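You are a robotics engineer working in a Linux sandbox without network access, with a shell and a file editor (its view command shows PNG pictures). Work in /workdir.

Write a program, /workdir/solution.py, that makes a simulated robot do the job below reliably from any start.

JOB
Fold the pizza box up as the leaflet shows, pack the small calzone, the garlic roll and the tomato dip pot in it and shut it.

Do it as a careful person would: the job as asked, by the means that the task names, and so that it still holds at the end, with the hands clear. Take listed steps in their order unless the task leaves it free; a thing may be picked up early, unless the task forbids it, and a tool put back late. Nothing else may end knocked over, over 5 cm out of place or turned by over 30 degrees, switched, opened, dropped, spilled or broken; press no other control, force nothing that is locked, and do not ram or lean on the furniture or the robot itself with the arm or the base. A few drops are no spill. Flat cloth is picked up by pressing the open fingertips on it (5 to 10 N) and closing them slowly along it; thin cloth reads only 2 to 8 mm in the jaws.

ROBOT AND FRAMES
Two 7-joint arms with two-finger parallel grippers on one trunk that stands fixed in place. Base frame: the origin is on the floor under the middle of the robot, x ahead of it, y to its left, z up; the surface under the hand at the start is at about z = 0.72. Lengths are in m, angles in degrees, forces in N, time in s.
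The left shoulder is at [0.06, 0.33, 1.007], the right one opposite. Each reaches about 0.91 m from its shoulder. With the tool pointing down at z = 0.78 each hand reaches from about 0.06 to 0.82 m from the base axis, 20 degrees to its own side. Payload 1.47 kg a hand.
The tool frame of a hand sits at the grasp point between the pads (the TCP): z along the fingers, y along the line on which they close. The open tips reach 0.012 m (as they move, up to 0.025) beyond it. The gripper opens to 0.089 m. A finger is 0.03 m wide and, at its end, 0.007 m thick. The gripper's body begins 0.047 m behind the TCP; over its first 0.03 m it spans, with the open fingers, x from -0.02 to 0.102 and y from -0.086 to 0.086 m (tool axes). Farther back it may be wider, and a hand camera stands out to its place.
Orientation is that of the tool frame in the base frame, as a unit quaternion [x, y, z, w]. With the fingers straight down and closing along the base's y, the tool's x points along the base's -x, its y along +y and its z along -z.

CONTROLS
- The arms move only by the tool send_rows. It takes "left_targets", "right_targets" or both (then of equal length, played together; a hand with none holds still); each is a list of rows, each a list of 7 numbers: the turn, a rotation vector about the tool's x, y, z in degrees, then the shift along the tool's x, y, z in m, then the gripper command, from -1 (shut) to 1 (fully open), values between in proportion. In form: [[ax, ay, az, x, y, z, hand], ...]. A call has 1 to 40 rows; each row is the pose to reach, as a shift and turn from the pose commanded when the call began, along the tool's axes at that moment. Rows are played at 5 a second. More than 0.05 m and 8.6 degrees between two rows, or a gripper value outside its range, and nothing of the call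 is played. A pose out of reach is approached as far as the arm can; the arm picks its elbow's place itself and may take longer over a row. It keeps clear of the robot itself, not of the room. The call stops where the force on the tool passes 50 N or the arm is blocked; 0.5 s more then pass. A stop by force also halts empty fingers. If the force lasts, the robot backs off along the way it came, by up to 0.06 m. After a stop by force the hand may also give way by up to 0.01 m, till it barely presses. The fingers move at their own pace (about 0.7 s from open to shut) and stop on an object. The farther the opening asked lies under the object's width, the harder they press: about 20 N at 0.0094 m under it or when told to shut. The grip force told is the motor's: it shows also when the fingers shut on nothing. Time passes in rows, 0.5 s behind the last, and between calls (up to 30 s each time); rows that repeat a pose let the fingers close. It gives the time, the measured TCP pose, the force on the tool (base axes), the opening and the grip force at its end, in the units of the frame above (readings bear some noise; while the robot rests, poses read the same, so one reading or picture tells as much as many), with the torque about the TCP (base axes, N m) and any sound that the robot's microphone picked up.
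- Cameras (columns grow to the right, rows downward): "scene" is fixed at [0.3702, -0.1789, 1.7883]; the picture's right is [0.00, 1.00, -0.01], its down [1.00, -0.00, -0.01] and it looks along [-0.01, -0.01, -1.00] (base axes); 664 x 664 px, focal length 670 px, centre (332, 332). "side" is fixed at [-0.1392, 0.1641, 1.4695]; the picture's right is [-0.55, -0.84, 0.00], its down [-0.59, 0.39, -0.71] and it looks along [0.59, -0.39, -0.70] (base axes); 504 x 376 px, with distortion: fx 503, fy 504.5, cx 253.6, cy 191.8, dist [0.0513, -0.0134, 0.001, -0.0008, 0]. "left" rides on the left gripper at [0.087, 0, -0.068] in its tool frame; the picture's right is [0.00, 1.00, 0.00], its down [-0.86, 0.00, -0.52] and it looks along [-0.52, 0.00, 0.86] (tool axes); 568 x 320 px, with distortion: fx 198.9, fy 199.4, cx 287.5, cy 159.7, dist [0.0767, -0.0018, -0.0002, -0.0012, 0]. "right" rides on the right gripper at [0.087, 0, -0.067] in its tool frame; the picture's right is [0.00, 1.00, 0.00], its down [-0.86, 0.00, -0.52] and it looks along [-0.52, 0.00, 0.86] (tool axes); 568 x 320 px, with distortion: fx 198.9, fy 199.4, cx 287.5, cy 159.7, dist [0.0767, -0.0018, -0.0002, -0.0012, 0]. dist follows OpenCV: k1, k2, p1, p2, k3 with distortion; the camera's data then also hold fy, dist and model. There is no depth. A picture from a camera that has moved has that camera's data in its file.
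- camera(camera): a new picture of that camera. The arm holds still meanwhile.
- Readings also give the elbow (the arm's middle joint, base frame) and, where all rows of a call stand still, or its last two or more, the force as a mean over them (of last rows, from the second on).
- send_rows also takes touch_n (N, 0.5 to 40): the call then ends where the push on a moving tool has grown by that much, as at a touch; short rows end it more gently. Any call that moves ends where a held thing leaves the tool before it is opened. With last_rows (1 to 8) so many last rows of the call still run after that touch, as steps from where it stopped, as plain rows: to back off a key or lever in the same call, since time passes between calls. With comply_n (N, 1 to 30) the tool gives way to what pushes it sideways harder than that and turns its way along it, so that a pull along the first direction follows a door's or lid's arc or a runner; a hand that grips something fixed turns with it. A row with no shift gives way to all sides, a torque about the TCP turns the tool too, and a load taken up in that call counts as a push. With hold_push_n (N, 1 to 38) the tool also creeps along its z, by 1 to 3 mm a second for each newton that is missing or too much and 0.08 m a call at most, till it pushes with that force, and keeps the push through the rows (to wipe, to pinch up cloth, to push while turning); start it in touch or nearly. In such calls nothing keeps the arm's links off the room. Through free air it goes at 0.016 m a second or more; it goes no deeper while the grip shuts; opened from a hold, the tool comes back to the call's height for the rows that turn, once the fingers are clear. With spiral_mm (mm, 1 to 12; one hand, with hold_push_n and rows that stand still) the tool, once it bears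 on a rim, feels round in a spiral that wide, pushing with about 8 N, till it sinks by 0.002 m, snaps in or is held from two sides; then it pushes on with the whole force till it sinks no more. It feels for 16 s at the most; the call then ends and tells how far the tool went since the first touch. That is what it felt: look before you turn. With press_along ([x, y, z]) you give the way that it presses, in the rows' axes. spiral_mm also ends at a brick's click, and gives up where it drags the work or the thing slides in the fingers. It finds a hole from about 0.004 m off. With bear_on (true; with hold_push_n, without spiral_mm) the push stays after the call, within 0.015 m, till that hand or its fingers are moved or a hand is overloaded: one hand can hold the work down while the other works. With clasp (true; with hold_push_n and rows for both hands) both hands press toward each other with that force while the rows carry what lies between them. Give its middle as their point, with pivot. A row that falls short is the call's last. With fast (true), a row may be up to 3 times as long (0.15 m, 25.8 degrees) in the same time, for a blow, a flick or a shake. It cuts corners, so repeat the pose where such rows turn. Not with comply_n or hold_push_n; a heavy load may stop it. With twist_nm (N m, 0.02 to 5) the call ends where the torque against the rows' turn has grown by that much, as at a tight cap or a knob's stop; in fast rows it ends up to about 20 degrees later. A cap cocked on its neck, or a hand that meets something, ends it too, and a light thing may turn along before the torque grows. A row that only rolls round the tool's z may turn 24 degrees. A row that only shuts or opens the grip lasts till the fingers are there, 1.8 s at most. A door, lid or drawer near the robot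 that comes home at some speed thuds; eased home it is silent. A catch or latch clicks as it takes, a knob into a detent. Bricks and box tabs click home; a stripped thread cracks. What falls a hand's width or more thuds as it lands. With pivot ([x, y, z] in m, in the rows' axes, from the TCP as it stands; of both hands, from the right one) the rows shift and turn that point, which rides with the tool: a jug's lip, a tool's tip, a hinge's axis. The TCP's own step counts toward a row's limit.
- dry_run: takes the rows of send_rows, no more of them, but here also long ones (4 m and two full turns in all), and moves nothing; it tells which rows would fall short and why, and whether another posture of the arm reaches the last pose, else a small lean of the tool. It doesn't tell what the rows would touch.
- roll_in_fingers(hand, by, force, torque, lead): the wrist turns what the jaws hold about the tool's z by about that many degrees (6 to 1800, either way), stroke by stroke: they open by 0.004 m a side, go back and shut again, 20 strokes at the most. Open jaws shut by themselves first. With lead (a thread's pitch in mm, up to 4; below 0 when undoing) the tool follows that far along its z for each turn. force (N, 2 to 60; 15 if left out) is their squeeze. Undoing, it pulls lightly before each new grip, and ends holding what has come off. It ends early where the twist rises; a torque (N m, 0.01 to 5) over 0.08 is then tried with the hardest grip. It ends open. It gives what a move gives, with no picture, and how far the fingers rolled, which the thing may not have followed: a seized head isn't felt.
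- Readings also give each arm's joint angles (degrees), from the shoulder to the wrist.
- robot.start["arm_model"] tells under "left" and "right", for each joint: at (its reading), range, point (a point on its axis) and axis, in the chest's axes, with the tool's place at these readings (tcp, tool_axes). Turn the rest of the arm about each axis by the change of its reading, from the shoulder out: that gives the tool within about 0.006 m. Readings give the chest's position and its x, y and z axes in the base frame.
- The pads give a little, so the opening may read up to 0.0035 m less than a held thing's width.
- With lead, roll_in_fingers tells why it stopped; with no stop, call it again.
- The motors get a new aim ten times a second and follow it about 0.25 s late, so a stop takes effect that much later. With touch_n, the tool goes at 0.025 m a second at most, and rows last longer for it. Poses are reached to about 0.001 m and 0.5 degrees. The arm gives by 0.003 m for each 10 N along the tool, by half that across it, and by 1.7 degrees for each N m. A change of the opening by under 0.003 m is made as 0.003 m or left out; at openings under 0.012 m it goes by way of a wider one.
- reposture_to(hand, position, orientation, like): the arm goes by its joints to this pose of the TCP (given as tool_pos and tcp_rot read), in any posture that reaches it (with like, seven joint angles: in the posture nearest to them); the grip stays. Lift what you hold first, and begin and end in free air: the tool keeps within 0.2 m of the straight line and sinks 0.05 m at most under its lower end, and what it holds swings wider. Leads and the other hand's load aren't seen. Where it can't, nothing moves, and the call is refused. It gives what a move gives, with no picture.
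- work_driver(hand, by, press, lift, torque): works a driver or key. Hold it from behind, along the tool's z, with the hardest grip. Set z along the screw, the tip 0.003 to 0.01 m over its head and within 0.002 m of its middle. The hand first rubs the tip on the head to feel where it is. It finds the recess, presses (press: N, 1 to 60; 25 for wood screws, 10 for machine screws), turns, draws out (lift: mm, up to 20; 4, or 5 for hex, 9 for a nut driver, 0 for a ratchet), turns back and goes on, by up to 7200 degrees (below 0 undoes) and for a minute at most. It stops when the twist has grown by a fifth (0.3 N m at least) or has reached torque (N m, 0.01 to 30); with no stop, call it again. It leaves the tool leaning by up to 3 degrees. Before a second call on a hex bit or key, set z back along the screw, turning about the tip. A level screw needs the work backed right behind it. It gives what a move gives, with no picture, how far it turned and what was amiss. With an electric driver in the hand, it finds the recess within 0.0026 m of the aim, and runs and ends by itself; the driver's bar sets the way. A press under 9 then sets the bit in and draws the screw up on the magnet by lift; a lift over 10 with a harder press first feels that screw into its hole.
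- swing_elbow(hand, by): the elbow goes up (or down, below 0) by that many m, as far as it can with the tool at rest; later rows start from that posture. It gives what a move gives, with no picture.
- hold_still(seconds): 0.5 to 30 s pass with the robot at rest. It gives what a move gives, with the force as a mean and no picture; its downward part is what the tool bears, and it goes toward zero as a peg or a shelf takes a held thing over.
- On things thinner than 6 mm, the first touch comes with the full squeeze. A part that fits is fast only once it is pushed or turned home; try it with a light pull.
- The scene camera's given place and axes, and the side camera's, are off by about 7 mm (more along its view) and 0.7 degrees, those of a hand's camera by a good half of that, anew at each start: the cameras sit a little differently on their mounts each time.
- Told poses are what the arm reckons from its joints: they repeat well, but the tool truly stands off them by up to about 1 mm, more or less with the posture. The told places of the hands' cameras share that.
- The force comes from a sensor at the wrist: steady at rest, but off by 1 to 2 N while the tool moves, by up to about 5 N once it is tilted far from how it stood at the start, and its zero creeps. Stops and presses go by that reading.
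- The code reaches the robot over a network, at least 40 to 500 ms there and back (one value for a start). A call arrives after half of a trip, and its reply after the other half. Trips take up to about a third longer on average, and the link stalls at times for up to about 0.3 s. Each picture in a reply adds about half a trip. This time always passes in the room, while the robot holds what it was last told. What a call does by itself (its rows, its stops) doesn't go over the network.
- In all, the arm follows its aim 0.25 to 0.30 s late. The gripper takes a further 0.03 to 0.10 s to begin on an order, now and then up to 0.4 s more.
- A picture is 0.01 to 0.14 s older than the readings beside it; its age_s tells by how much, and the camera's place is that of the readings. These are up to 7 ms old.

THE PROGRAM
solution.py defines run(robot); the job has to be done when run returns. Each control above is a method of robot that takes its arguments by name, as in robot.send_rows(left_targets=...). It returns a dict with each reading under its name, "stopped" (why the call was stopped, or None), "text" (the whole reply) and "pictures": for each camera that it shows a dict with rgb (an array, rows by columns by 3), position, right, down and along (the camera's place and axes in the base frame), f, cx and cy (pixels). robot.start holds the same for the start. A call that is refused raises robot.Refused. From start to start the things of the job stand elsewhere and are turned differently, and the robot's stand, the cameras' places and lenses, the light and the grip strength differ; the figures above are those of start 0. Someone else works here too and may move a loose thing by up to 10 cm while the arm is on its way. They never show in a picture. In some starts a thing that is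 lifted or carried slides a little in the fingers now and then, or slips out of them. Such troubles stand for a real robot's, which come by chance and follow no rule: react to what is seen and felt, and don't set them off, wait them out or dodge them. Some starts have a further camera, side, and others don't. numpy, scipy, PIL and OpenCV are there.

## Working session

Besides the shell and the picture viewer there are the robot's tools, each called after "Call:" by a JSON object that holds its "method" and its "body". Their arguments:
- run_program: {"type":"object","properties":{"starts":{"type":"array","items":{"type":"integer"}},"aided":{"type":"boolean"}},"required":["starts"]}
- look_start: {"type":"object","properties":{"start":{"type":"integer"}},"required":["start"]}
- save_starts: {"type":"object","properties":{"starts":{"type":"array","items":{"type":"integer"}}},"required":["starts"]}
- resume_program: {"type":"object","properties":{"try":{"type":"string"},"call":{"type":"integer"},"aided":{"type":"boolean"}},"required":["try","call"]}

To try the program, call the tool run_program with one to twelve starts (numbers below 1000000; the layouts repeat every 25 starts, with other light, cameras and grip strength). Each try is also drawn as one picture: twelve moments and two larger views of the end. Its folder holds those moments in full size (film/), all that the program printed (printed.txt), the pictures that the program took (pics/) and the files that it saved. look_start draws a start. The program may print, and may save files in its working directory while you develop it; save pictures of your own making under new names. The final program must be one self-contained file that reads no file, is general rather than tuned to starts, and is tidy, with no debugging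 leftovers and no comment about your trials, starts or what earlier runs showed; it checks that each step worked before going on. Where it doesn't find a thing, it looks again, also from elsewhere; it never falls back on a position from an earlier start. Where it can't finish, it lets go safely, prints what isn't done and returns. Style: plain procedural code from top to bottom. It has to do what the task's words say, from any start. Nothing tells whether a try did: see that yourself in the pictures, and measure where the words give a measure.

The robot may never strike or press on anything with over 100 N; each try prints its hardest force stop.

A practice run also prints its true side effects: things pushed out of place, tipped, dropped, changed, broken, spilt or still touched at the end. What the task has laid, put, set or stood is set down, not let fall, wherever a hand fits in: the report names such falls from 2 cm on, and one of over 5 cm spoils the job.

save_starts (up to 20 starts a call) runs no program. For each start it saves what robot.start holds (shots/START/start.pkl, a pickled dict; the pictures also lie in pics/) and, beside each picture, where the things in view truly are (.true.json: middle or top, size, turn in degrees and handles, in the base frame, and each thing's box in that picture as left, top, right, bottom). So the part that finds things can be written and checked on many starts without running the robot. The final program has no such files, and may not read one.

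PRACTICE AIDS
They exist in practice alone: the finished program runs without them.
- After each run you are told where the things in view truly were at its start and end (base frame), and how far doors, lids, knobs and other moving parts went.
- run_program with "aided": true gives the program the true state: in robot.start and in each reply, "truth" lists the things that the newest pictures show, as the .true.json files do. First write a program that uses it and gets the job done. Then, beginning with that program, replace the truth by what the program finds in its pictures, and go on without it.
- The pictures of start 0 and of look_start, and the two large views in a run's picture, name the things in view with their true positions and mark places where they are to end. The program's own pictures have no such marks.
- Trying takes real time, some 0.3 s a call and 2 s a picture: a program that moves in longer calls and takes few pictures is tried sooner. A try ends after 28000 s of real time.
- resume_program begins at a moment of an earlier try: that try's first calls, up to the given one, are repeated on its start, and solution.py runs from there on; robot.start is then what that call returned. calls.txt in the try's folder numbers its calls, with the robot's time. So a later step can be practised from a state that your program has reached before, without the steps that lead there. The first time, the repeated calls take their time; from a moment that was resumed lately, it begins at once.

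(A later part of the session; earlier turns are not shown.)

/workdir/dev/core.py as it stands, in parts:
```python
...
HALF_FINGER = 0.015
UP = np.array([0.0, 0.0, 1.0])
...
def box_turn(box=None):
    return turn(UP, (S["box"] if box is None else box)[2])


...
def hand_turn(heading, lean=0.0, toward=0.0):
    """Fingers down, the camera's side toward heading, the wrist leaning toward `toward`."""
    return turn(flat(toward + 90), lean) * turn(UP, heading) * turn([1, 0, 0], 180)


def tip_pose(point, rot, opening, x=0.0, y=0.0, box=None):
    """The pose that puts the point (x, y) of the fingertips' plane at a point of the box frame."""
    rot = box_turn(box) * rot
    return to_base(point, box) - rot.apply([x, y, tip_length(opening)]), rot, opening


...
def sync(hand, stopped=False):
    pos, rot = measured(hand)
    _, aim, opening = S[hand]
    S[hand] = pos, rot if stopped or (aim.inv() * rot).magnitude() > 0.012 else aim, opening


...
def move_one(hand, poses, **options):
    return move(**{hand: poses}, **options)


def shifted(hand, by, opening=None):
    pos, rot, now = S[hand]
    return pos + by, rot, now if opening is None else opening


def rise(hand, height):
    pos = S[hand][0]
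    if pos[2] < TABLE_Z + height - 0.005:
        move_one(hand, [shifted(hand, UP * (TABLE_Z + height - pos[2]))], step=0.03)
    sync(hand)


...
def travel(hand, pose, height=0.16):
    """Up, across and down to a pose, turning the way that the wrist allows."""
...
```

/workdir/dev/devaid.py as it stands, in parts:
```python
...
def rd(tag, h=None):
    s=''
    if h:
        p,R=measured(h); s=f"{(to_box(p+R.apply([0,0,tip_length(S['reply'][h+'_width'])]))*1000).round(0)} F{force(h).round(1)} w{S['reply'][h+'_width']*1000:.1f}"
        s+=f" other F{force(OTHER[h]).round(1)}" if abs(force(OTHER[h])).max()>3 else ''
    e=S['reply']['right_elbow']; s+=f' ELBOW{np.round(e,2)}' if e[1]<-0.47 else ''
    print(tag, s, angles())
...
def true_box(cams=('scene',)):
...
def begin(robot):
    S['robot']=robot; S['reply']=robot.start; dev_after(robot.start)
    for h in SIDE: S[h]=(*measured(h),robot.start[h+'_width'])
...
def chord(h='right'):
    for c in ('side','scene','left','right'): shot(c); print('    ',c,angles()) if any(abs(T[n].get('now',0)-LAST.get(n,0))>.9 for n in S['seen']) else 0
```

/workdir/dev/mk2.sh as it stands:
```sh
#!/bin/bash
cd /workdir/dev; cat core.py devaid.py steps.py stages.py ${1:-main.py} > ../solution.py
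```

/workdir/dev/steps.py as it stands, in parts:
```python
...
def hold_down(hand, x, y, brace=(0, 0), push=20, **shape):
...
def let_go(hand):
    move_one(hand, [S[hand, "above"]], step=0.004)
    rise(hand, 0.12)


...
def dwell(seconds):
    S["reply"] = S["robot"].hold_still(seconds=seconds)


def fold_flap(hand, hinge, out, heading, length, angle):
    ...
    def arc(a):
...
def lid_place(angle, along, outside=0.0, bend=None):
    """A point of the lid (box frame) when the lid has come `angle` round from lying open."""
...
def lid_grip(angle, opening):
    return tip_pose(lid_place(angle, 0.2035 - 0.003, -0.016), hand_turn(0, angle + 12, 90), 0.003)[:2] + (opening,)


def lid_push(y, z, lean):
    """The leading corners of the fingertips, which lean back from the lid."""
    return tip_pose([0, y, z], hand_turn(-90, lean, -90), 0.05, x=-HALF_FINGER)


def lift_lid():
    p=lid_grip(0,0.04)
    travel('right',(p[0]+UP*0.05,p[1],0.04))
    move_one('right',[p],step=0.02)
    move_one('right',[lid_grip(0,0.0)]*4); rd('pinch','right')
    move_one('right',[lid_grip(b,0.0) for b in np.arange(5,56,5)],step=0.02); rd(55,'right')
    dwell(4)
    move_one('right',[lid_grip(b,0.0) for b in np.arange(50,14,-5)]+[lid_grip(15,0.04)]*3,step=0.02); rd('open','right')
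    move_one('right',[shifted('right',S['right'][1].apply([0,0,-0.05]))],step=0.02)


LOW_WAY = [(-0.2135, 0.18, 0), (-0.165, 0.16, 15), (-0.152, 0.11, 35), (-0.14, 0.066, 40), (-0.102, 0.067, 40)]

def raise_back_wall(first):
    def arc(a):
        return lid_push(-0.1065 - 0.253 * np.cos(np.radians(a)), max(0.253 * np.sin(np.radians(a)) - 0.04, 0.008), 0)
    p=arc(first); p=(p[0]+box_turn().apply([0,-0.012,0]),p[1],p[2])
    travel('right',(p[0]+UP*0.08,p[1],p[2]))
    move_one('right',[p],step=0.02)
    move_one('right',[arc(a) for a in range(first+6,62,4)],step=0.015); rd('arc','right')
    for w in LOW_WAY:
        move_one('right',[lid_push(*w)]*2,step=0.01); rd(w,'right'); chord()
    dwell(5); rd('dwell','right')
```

Call:
{"method": "resume_program", "body": {"try": "042_start0", "call": 345, "aided": true}}

```text
start 0: the program ran to its end; ended at 656 s after 94 calls; force stops 0; side effects: none; picture: runs/043_start0/film.png
truly, at the start (base frame, m): pizza box middle [0.404, -0.229, 0.721], turned 166.0 degrees; small calzone middle [0.524, 0.097, 0.748], turned -84.0 degrees; pizza box inside top [0.404, -0.231, 0.723], turned 166.0 degrees; garlic roll middle [0.405, 0.086, 0.748], turned 96.0 degrees; tomato dip pot middle [0.323, 0.078, 0.748], turned -84.0 degrees; pizza box left side middle [0.526, -0.26, 0.721], turned to 0.0 degrees (shut 90.0, open 0.0); serving board middle [0.44, 0.089, 0.726], turned -84.0 degrees; box leaflet middle [0.797, -0.219, 0.853], turned -76.0 degrees; pizza box left back ear middle [0.494, -0.387, 0.721], turned to 0.0 degrees (shut 90.0, open 0.0); pizza box left front ear middle [0.559, -0.132, 0.721], turned to -0.0 degrees (shut 90.0, open 0.0); pizza box inner wall middle [0.45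, -0.05, 0.721], turned to 0.0 degrees (shut 90.0, open 0.0); pizza box back wall middle [0.372, -0.356, 0.721], turned to 0.0 degrees (shut 90.0, open 0.0); pizza box wall top middle [0.444, -0.076, 0.721], turned to -0.0 degrees (shut 90.0, open 0.0); pizza box front wall middle [0.437, -0.103, 0.721], turned to -0.0 degrees (shut 90.0, open 0.0); pizza box right front ear middle [0.316, -0.07, 0.721], turned to -0.0 degrees (shut 90.0, open 0.0); pizza box left lid wing middle [0.453, -0.51, 0.721], turned to 0.0 degrees (shut 90.0, open 0.0)
truly, at the end (base frame, m): pizza box middle [0.431, -0.107, 0.721], turned -180.0 degrees; small calzone middle [0.524, 0.097, 0.748], turned -84.0 degrees; pizza box inside top [0.431, -0.109, 0.723], turned -180.0 degrees; garlic roll middle [0.405, 0.086, 0.748], turned 96.0 degrees; tomato dip pot middle [0.323, 0.078, 0.748], turned -84.0 degrees; pizza box wall top middle [0.431, -0.003, 0.77], turned to 82.2 degrees (shut 90.0, open 0.0); pizza box front wall middle [0.431, 0.0, 0.746], turned to 89.5 degrees (shut 90.0, open 0.0); pizza box lid middle [0.431, -0.137, 0.827], turned to 62.7 degrees (shut 90.0, open 0.0); pizza box inner wall middle [0.431, -0.007, 0.747], turned to 96.9 degrees (shut 90.0, open 0.0); serving board middle [0.44, 0.089, 0.726], turned -84.0 degrees; pizza box lid flap middle [0.431, -0.045, 0.868], turned to 98.5 degrees (shut 90.0, open 0.0); pizza box right lid wing middle [0.335, -0.123, 0.814], turned to 93.6 degrees (shut 90.0, open 0.0); pizza box left lid wing middle [0.526, -0.123, 0.814], turned to 95.9 degrees (shut 90.0, open 0.0); pizza box back wall middle [0.431, -0.217, 0.745], turned to 82.3 degrees (shut 90.0, open 0.0); pizza box right side middle [0.33, -0.107, 0.746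], turned to 89.9 degrees (shut 90.0, open 0.0); pizza box left side middle [0.533, -0.107, 0.746], turned to 90.2 degrees (shut 90.0, open 0.0)
truly, parts that move: pizza box left side turns from 90 (shut) to 0 (open) degrees: 0 at the start, 0 to 90.3 on the way, 90.2 at the end; pizza box left back ear turns from 90 (shut) to 0 (open) degrees: 0 at the start, 0 to 94.2 on the way, 94.2 at the end; pizza box left front ear turns from 90 (shut) to 0 (open) degrees: -0 at the start, -0 to -0 on the way, -0 at the end; pizza box inner wall turns from 90 (shut) to 0 (open) degrees: 0 at the start, 0 to 97.3 on the way, 96.9 at the end; pizza box back wall turns from 90 (shut) to 0 (open) degrees: 0 at the start, 0 to 90.7 on the way, 82.3 at the end; pizza box wall top turns from 90 (shut) to 0 (open) degrees: -0 at the start, -0 to 82.2 on the way, 82.2 at the end; pizza box front wall turns from 90 (shut) to 0 (open) degrees: -0 at the start, -0 to 90.5 on the way, 89.5 at the end; pizza box right front ear turns from 90 (shut) to 0 (open) degrees: -0 at the start, -0 to -0 on the way, -0 at the end
box [ 0.43  -0.109  0.   ] frontwall=90 innerwall=97 Lbackear=89 Llidwing=96 Lside=90 lid=12 lidflap=99 Rlidwing=94 Rside=90 walltop=82
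box [ 0.429 -0.107  0.134] backwall=36
stop [  0. 120.  27.] F[-1.9 -0.6  0.3] w0.0 
arc [   0. -255.  175.] F[-0.  -0.1  1. ] w50.0 backwall=47 lid=14
(-0.2135, 0.18, 0) [  -1. -228.  180.] F[-0.1  0.   0.4] w50.0 backwall=52 lid=15
(-0.165, 0.16, 15) [   2. -183.  161.] F[-2.1 -7.6 12.2] w50.0 other F[-1.8  3.7  0.7] backwall=45 frontwall=90 lid=32
(-0.152, 0.11, 35) [  -0. -164.  101.] F[-0.2  0.1  0.7] w50.0 backwall=57 frontwall=90 lid=18 Rbackear=88
(-0.14, 0.066, 40) [  -0. -151.   56.] F[-0.5 -0.1  0.8] w50.0 backwall=58 lid=16
(-0.102, 0.067, 40) [  -1. -114.   57.] F[-0.7 -1.7  0.5] w50.0 backwall=90 Lbackear=90 lid=17 Rbackear=90
dwell [  -1. -114.   57.] F[-0.8 -1.3  0.5] w50.0 
120 [  -0. -108.   62.] F[-1.1 -4.5  0.9] w50.5 other F[-1.9  3.1  0.6] frontwall=90 lid=24
135 [  0. -97.  67.] F[-0.8 -4.5  1.2] w50.5 other F[-1.9  4.2  1.1] Lbackear=94 lid=37 Rbackear=94
150 [  0. -77.  69.] F[-0.5 -2.8  2.5] w50.0 lid=57
160 [  0. -60.  68.] F[-0.8 -2.7  3.3] w50.0 lid=70
166 [ -1. -43.  65.] F[-0.8 -0.8  2.6] w50.0 frontwall=90 lid=79
171 [ -1. -31.  60.] F[-0.5  0.1  2.7] w50.0 lid=86
175 [ -0. -20.  55.] F[-0.7  0.3  1.4] w50.0 lid=91
178 [  0. -20.  53.] F[-2.1 -0.4 10.8] w51.3 
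181 [  1. -20.  52.] F[-4.4 -2.2 23.1] w53.2 
dwell [  1. -20.  53.] F[-4.3 -1.9 23. ] w53.7 
   ! stopped in row 5 (right hand): the held thing left the tool; the commanded pose is now the measured one
off [  0. -20. 124.] F[-0.5  0.   1. ] w50.0 backwall=82 lid=63
box [ 0.431 -0.107  0.   ]
```

```bash
cd /workdir/dev; python3 - <<'EOF'
s=open('steps.py').read()
s=s.replace("(-0.165, 0.16, 15), (-0.152, 0.11, 35),","(-0.18, 0.185, 20), (-0.162, 0.15, 36),")
s=s.replace("p=lid_grip(0,0.04)","p=lid_grip(0,0.07)").replace("(p[0]+UP*0.05,p[1],0.04))","(p[0]+UP*0.05,p[1],0.07))").replace("lid_grip(15,0.04)","lid_grip(15,0.07)")
s=s.replace("- 0.04, 0.008), 0)","- np.interp(a,[15,40],[0.025,0.04]), 0.008), 0)")
s=s.replace("p=arc(first); p=(p[0]+box_turn().apply([0,-0.012,0]),p[1],p[2])","p=arc(first); p=(p[0]+box_turn().apply([0,-0.03,0]),p[1],p[2])")
s=s.replace("    move_one('right',[arc(a) for a in range(first+6,62,4)],step=0.015); rd('arc','right')","    move_one('right',[arc(a) for a in range(first+6,62,4)],step=0.01); rd('arc','right')")
s=s.replace("rd(w,'right'); chord()","rd(w,'right')")
open('steps.py','w').write(s)
EOF
cat > main.py <<'EOF'

def release(hand):
    move_one(hand,[shifted(hand,UP*0.03)],step=0.004); sync(hand)
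def run(robot):
    begin(robot); true_box()
    rise('right',0.12)
    travel('right',(np.array([0.30,-0.45,0.95]),hand_turn(100),0.05))
    release('left'); true_box()
    hold_down('left',0.0,-0.215,brace=(0,-4),push=27)
    travel('right',(np.array([0.40,-0.50,0.95]),hand_turn(-90),0.05)); true_box()
    fold_flap('right',(0,-0.358),-90,-90,0.039,95)
    travel('right',(np.array([0.40,-0.50,0.95]),hand_turn(0),0.04))
    let_go('left'); true_box()
    hold_down('left',0.0,0.045); true_box()
    lift_lid(); chord()
    raise_back_wall(6); chord()
    move_one('right',[lid_push(-0.15,0.06,40),lid_push(-0.2,0.07,30),lid_push(-0.30,0.1,0)],step=0.01); rd('back','right'); chord()
    let_go('left')
    rot=hand_turn(-90,45,90)
    travel('left',tip_pose([0,0.12,0.08],rot,0.0,x=HALF_FINGER),0.12); true_box()
    move_one('left',[tip_pose([0,0.12,0.038],rot,0.0,x=HALF_FINGER),tip_pose([0,0.109,0.038],rot,0.0,x=HALF_FINGER)],step=0.01); rd('stop','left')
    raise_back_wall(36)
    for a,r,lean in ((120,.025,40),(135,.03,35),(145,.035,30)):
        _,y,z=lid_place(a,r,0.0015)
        move_one('right',[lid_push(y,z,lean)]*2,step=0.005); rd(a,'right'); chord()
EOF
./mk2.sh
```

```text
(no output)
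```

Call:
{"method": "resume_program", "body": {"try": "034_start0", "call": 253, "aided": true}}

```text
start 0: the program ran to its end; ended at 612 s after 103 calls; force stops 0; side effects: pizza box front is still touched; pizza box lid is still touched; picture: runs/044_start0/film.png
truly, at the start (base frame, m): pizza box middle [0.404, -0.229, 0.721], turned 166.0 degrees; small calzone middle [0.524, 0.097, 0.748], turned -84.0 degrees; pizza box inside top [0.404, -0.231, 0.723], turned 166.0 degrees; garlic roll middle [0.405, 0.086, 0.748], turned 96.0 degrees; tomato dip pot middle [0.323, 0.078, 0.748], turned -84.0 degrees; pizza box left side middle [0.526, -0.26, 0.721], turned to 0.0 degrees (shut 90.0, open 0.0); serving board middle [0.44, 0.089, 0.726], turned -84.0 degrees; box leaflet middle [0.797, -0.219, 0.853], turned -76.0 degrees; pizza box left back ear middle [0.494, -0.387, 0.721], turned to 0.0 degrees (shut 90.0, open 0.0); pizza box left front ear middle [0.559, -0.132, 0.721], turned to -0.0 degrees (shut 90.0, open 0.0); pizza box inner wall middle [0.45, -0.05, 0.721], turned to 0.0 degrees (shut 90.0, open 0.0); pizza box back wall middle [0.372, -0.356, 0.721], turned to 0.0 degrees (shut 90.0, open 0.0); pizza box wall top middle [0.444, -0.076, 0.721], turned to -0.0 degrees (shut 90.0, open 0.0); pizza box front wall middle [0.437, -0.103, 0.721], turned to -0.0 degrees (shut 90.0, open 0.0); pizza box right front ear middle [0.316, -0.07, 0.721], turned to -0.0 degrees (shut 90.0, open 0.0); pizza box left lid wing middle [0.453, -0.51, 0.721], turned to 0.0 degrees (shut 90.0, open 0.0)
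truly, at the end (base frame, m): pizza box middle [0.432, -0.098, 0.721], turned 180.0 degrees; small calzone middle [0.524, 0.097, 0.748], turned -84.0 degrees; pizza box inside top [0.432, -0.1, 0.723], turned 180.0 degrees; garlic roll middle [0.405, 0.086, 0.748], turned 96.0 degrees; tomato dip pot middle [0.323, 0.078, 0.748], turned -84.0 degrees; pizza box wall top middle [0.432, 0.004, 0.77], turned to 81.9 degrees (shut 90.0, open 0.0); pizza box front wall middle [0.432, 0.008, 0.746], turned to 90.5 degrees (shut 90.0, open 0.0); pizza box inner wall middle [0.432, 0.001, 0.747], turned to 97.1 degrees (shut 90.0, open 0.0); pizza box back wall middle [0.431, -0.204, 0.746], turned to 91.3 degrees (shut 90.0, open 0.0); serving board middle [0.44, 0.089, 0.726], turned -84.0 degrees; pizza box lid middle [0.432, -0.128, 0.837], turned to 47.1 degrees (shut 90.0, open 0.0); pizza box right lid wing middle [0.336, -0.113, 0.825], turned to 93.6 degrees (shut 90.0, open 0.0); pizza box left lid wing middle [0.527, -0.113, 0.825], turned to 95.9 degrees (shut 90.0, open 0.0); pizza box lid flap middle [0.432, -0.033, 0.898], turned to 59.9 degrees (shut 90.0, open 0.0); pizza box right side middle [0.33, -0.098, 0.746], turned to 89.8 degrees (shut 90.0, open 0.0); pizza box left side middle [0.533, -0.099, 0.746], turned to 90.2 degrees (shut 90.0, open 0.0)
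truly, parts that move: pizza box left side turns from 90 (shut) to 0 (open) degrees: 0 at the start, 0 to 90.4 on the way, 90.2 at the end; pizza box left back ear turns from 90 (shut) to 0 (open) degrees: 0 at the start, 0 to 108.4 on the way, 108.4 at the end; pizza box left front ear turns from 90 (shut) to 0 (open) degrees: -0 at the start, -0 to -0 on the way, -0 at the end; pizza box inner wall turns from 90 (shut) to 0 (open) degrees: 0 at the start, 0 to 97.3 on the way, 97.1 at the end; pizza box back wall turns from 90 (shut) to 0 (open) degrees: 0 at the start, -0.1 to 91.3 on the way, 91.3 at the end; pizza box wall top turns from 90 (shut) to 0 (open) degrees: -0 at the start, -0 to 81.9 on the way, 81.9 at the end; pizza box front wall turns from 90 (shut) to 0 (open) degrees: -0 at the start, -0 to 90.5 on the way, 90.5 at the end; pizza box right front ear turns from 90 (shut) to 0 (open) degrees: -0 at the start, -0 to -0 on the way, -0 at the end
w50.5 other F[-3.5  3.9 26.4] 
swap [   1. -413.    3.] F[-0.2 -8.1 -1.4] w50.0 other F[-3.6  4.  26.4] lidflap=8
arc [   0. -397.   27.] F[-1.4 -6.8  3.3] w50.5 other F[-3.5  3.9 26.2] lidflap=53
over [   0. -370.   29.] F[ 0.5 -3.2  1.7] w50.5 other F[-3.6  3.9 26.4] lidflap=97
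back [   0. -392.   26.] F[-0.5 -0.2  0.4] w50.0 other F[-3.6  3.9 26.4] lidflap=62
box [ 0.43  -0.109 -0.189] lidflap=55
  lack 3 [-0.6  0.9 -2.2]
held [ 1. 32. 10.] F[-2.4  0.6 18.2] w0.0 frontwall=90
box [ 0.43  -0.109 -0.276] 
pinch [   1. -354.   22.] F[-0.5  1.5  6.1] w3.2 other F[-2.7  2.1 18.6] lidflap=101
55 [  -0. -245.  206.] F[ 2.1  0.7 -0.2] w3.2 other F[-2.5  0.6 18.2] lid=14
open [   0. -340.   83.] F[-0.2  0.7  0.2] w69.9 other F[-2.1  0.3 17.8] lid=-2 lidflap=60
arc [  -1. -247.  179.] F[-0.6 -1.   1.4] w50.5 other F[-2.3  0.7 17.7] lid=16
(-0.2135, 0.18, 0) [  -1. -228.  180.] F[ 0.  -0.8  0.2] w50.5 other F[-2.3  0.7 17.9] backwall=54 lid=14
(-0.18, 0.185, 20) [  -0. -194.  180.] F[-0.5 -0.7  0.1] w50.5 other F[-2.4  1.1 18.1] backwall=59
(-0.162, 0.15, 36) [  -0. -173.  141.] F[-0.4 -0.7  0.8] w50.5 other F[-2.4  1.  18.2] backwall=63 lid=12
(-0.14, 0.066, 40) [  -0. -151.   56.] F[-0.1 -0.8  0.3] w50.5 other F[-2.2  1.  18. ] lid=9
(-0.102, 0.067, 40) [  -0. -117.   57.] F[-0.5 -6.9  0.1] w50.5 other F[-2.2  0.9 18. ] backwall=91 Lbackear=90 lid=11 Rbackear=90
dwell [  -0. -116.   57.] F[-0.3 -6.6  0.3] w50.5 other F[-2.4  0.8 18.1] 
back [  -0. -314.  101.] F[-0.2  0.3  0.9] w50.0 other F[-2.4  0.6 18. ] Lbackear=89 lid=3
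box [ 0.43  -0.102 -0.276] backwall=47
stop [  0. 119.  27.] F[-2.1 -0.9  0.3] w0.0 
arc [   1. -255.  175.] F[-0.7 -0.2  1.1] w50.5 backwall=56
(-0.2135, 0.18, 0) [   0. -228.  180.] F[-0.6  0.5  0.4] w50.5 backwall=61 lid=5
(-0.18, 0.185, 20) [   0. -194.  180.] F[-0.2 -0.3  0.6] w50.0 backwall=65
(-0.162, 0.15, 36) [   0. -174.  141.] F[-0.4 -0.1  0.2] w50.5 backwall=66
(-0.14, 0.066, 40) [   0. -152.   56.] F[-0.5 -0.5  0.3] w50.0 backwall=64 Rbackear=89
(-0.102, 0.067, 40) [   0. -115.   58.] F[-0.6 -3.9  1.2] w50.5 backwall=90 Lbackear=90 lid=8 Rbackear=90
dwell [   0. -115.   58.] F[-0.5 -3.5  1.1] w50.5 
120 [   1. -110.   62.] F[-0.6 -7.3  1.5] w50.5 other F[-2.4  6.   1.1] frontwall=90 Lbackear=92 lid=13 Rbackear=92
     right Lbackear=94 Rbackear=94
135 [   1. -103.   63.] F[ -0.3 -10.    2. ] w50.8 other F[-2.1  9.5  1.9] Lbackear=108 lid=28 Rbackear=108
145 [  0. -93.  64.] F[ 0.4 -4.9  2.5] w50.5 other F[-2.3  5.4  1.3] lid=47
```

```bash
cd /workdir/dev; tail -6 ../runs/044_start0/calls.txt; cat > main.py <<'EOF'

def on_lid(a,r,lean=20):
    _,y,z=lid_place(a,r,0.0015)
    return lid_push(y,z,lean)
def guide(y,z,lean):
    return tip_pose([0,y,z],hand_turn(90,lean,90),0.0,x=-HALF_FINGER)
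def run(robot):
    begin(robot); true_box()
    move_one('left',[shifted('left',np.array([0,0.05,0.05]))],step=0.01)
    travel('left',guide(0.18,0.10,0),0.14); true_box()
    for a in (150,157,163):
        move_one('right',[on_lid(a,0.05)]*2,step=0.005); rd(a,'right'); chord()
    true_box()
    move_one('left',[guide(0.13,0.07,0)],step=0.02)
    for y,z,l in ((.115,.066,0),(.105,.06,3),(.097,.056,6),(.092,.055,10)):
        move_one('left',[guide(y,z,l)]*2,step=0.003); rd(y,'left'); chord()
    for a in (166,169,172,174):
        move_one('right',[on_lid(a,0.05)]*2,step=0.002); rd(a,'right'); rd('','left'); chord()
    move_one('left',[guide(0.11,0.057,10),guide(0.16,0.08,10)],step=0.005); chord(); true_box()
    move_one('right',[on_lid(172,0.05),on_lid(172,0.15)],step=0.01); rd('slid','right')
    for a in (175,177,179,180,181):
        move_one('right',[on_lid(a,0.16)]*2,step=0.003); rd(a,'right'); chord()
    dwell(5); rd('dwell','right')
    move_one('right',[shifted('right',UP*0.08)],step=0.005); rd('off','right'); chord()
    dwell(20); chord(); true_box()
EOF
./mk2.sh
```

```text
351 609.9 s camera
352 611.2 s send_rows
353 611.2 s camera
354 611.3 s camera
355 611.4 s camera
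356 611.5 s camera
```

Call:
{"method": "resume_program", "body": {"try": "044_start0", "call": 352, "aided": true}}

```text
start 0: the program ran to its end; ended at 694 s after 108 calls; force stops 0; side effects: order board was pushed out of place; pizza box flap is still touched; picture: runs/045_start0/film.png
truly, at the start (base frame, m): pizza box middle [0.404, -0.229, 0.721], turned 166.0 degrees; small calzone middle [0.524, 0.097, 0.748], turned -84.0 degrees; pizza box inside top [0.404, -0.231, 0.723], turned 166.0 degrees; garlic roll middle [0.405, 0.086, 0.748], turned 96.0 degrees; tomato dip pot middle [0.323, 0.078, 0.748], turned -84.0 degrees; pizza box left side middle [0.526, -0.26, 0.721], turned to 0.0 degrees (shut 90.0, open 0.0); serving board middle [0.44, 0.089, 0.726], turned -84.0 degrees; box leaflet middle [0.797, -0.219, 0.853], turned -76.0 degrees; pizza box left back ear middle [0.494, -0.387, 0.721], turned to 0.0 degrees (shut 90.0, open 0.0); pizza box left front ear middle [0.559, -0.132, 0.721], turned to -0.0 degrees (shut 90.0, open 0.0); pizza box inner wall middle [0.45, -0.05, 0.721], turned to 0.0 degrees (shut 90.0, open 0.0); pizza box back wall middle [0.372, -0.356, 0.721], turned to 0.0 degrees (shut 90.0, open 0.0); pizza box wall top middle [0.444, -0.076, 0.721], turned to -0.0 degrees (shut 90.0, open 0.0); pizza box front wall middle [0.437, -0.103, 0.721], turned to -0.0 degrees (shut 90.0, open 0.0); pizza box right front ear middle [0.316, -0.07, 0.721], turned to -0.0 degrees (shut 90.0, open 0.0); pizza box left lid wing middle [0.453, -0.51, 0.721], turned to 0.0 degrees (shut 90.0, open 0.0)
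truly, at the end (base frame, m): pizza box middle [0.431, 0.036, 0.721], turned -177.0 degrees; small calzone middle [0.519, 0.208, 0.748], turned -86.0 degrees; garlic roll middle [0.401, 0.2, 0.748], turned 95.0 degrees; tomato dip pot middle [0.319, 0.194, 0.748], turned -86.0 degrees; pizza box lid middle [0.433, 0.004, 0.83], turned to 61.1 degrees (shut 90.0, open 0.0); pizza box wall top middle [0.425, 0.139, 0.77], turned to 82.1 degrees (shut 90.0, open 0.0); pizza box lid flap middle [0.427, 0.099, 0.876], turned to 83.7 degrees (shut 90.0, open 0.0); pizza box inner wall middle [0.425, 0.135, 0.747], turned to 97.0 degrees (shut 90.0, open 0.0); pizza box front wall middle [0.425, 0.142, 0.746], turned to 89.5 degrees (shut 90.0, open 0.0); pizza box right lid wing middle [0.336, 0.013, 0.816], turned to 93.4 degrees (shut 90.0, open 0.0); pizza box left lid wing middle [0.527, 0.024, 0.816], turned to 95.8 degrees (shut 90.0, open 0.0); serving board middle [0.435, 0.205, 0.726], turned -86.0 degrees; pizza box back wall middle [0.438, -0.074, 0.745], turned to 82.3 degrees (shut 90.0, open 0.0); pizza box right side middle [0.33, 0.03, 0.746], turned to 89.8 degrees (shut 90.0, open 0.0); pizza box right back ear middle [0.363, -0.072, 0.746], turned to 89.1 degrees (shut 90.0, open 0.0); pizza box left back ear middle [0.512, -0.063, 0.745], turned to 89.1 degrees (shut 90.0, open 0.0)
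truly, parts that move: pizza box left side turns from 90 (shut) to 0 (open) degrees: 0 at the start, 0 to 90.4 on the way, 90.1 at the end; pizza box left back ear turns from 90 (shut) to 0 (open) degrees: 0 at the start, 0 to 109.3 on the way, 89.1 at the end; pizza box left front ear turns from 90 (shut) to 0 (open) degrees: -0 at the start, -0 to -0 on the way, -0 at the end; pizza box inner wall turns from 90 (shut) to 0 (open) degrees: 0 at the start, 0 to 97.3 on the way, 97 at the end; pizza box back wall turns from 90 (shut) to 0 (open) degrees: 0 at the start, -0.1 to 91.3 on the way, 82.3 at the end; pizza box wall top turns from 90 (shut) to 0 (open) degrees: -0 at the start, -0 to 82.1 on the way, 82.1 at the end; pizza box front wall turns from 90 (shut) to 0 (open) degrees: -0 at the start, -0 to 90.5 on the way, 89.5 at the end; pizza box right front ear turns from 90 (shut) to 0 (open) degrees: -0 at the start, -0 to -0 on the way, -0 at the end
box [ 0.432 -0.098 -0.268] backwall=91 frontwall=90 innerwall=97 Lbackear=109 Llidwing=96 lid=47 lidflap=60 Rbackear=109 Rlidwing=94 walltop=82
box [ 0.431 -0.092  0.   ] frontwall=90 Lbackear=93 lid=42 Rbackear=93
150 [  0. -77.  70.] F[-1.2 -1.1  1. ] w50.5 Lbackear=90 lid=32 Rbackear=90 Rside=90
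     left Lside=90
157 [  0. -73.  68.] F[-0.1 -1.3  4.8] w50.5 lid=40
163 [  0. -71.  63.] F[-0.8 -1.   5.9] w50.8 lid=50
box [ 0.429 -0.062  2.761] 
0.115 [ -0. 130.  66.] F[0.1 0.7 0.1] w0.0 other F[-0.4 -0.7  5.6] 
0.105 [  0. 120.  59.] F[-0.1  2.4  1. ] w0.0 other F[-0.5 -0.3  5.4] lid=51 lidflap=65
0.097 [ -0. 113.  55.] F[0.2 2.6 1.4] w0.0 other F[-0.4 -0.8  4.8] backwall=90 lidflap=71
0.092 [  0. 107.  52.] F[-0.9  0.9  0.7] w0.0 other F[-0.3 -0.1  4.3] lidflap=65
166 [  3. -80.  63.] F[ -2.6 -16.4  13. ] w52.9 other F[ 0.1 10.3  4.2] Lbackear=93 lidflap=74 Rbackear=93
 [  2. 110.  55.] F[ 0.1 10.3  4.2] w0.0 other F[ -2.6 -16.4  13. ] 
169 [  3. -79.  62.] F[ -3.8 -16.9  17.6] w54.0 other F[ 0.4 10.8  3.8] Rbackear=94
 [  2. 110.  55.] F[ 0.4 10.8  3.8] w0.0 other F[ -3.8 -16.9  17.6] 
     scene Lbackear=94
172 [  3. -79.  62.] F[ -5.  -17.6  22.9] w55.1 other F[ 0.5 11.2  3.5] 
 [  2. 111.  55.] F[ 0.5 11.2  3.5] w0.0 other F[ -5.  -17.6  22.9] 
174 [  3. -78.  62.] F[ -6.  -18.4  26.5] w56.4 other F[ 0.8 11.6  3.3] Lbackear=95 Rbackear=95
 [  2. 111.  55.] F[ 0.8 11.6  3.3] w0.0 other F[ -6.  -18.4  26.5] 
     side Lbackear=103 lid=69 lidflap=48 Rbackear=103
box [ 0.433 -0.039  3.446] 
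   ! stopped in row 10 (right hand): the held thing left the tool; the commanded pose is now the measured one
slid [ 5. 17. 71.] F[ -0.8 -18.1  13.1] w54.0 other F[-0.5 19.   3.3] lid=62 lidflap=134
175 [ 6. 32. 67.] F[  1.9 -10.9  11.8] w59.1 other F[ 0.4 12.4  0.2] backwall=87 lid=66
     scene backwall=86 lid=68
     left Lbackear=89 Rbackear=89
     right backwall=84 lid=69 lidflap=133
177 [ 2. 37. 60.] F[-1.4 -5.8  9.2] w63.7 other F[0.3 8.9 0.3] 
179 [ 2. 38. 56.] F[-0.3 -3.3  8.3] w70.5 other F[-0.2  7.8  0.8] 
180 [ 2. 38. 54.] F[-0.2 -2.7  8.4] w72.4 other F[-0.2  7.1  0.6] 
181 [ 2. 38. 53.] F[-0.2 -2.2  9.1] w75.6 other F[-0.3  6.4 -0.1] 
dwell [ 2. 37. 52.] F[-0.4 -2.7  8.6] w77.2 other F[-0.6  5.7  0. ] 
   ! stopped in row 5 (right hand): the held thing left the tool; the commanded pose is now the measured one
off [ -0.  40. 121.] F[-0.9  0.1  0.8] w50.5 backwall=82 lid=61 lidflap=84
box [0.431 0.036 3.461]
```

```bash
cd /workdir; ls; ls dev; ls runs | tail -20
```

```text
dev
pics
runs
shots
solution.py
start0
a.png
b.png
core.py
devaid.py
e1.py
e2.py
e3.py
e4.py
e5.py
e6.py
lib.py
m1.png
m2.png
main.py
maps.py
mk.sh
mk2.sh
mont.py
old_roll_main.py
parts.py
rect.py
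show.py
stages.py
steps.py
walls.py
026_start0
027_start0
028_start0
029_start0
030_start0
031_start0
032_start0
033_start0
034_start0
035_start0
036_start0
037_start0
038_start0
039_start0
040_start0
041_start0
042_start0
043_start0
044_start0
045_start0
```

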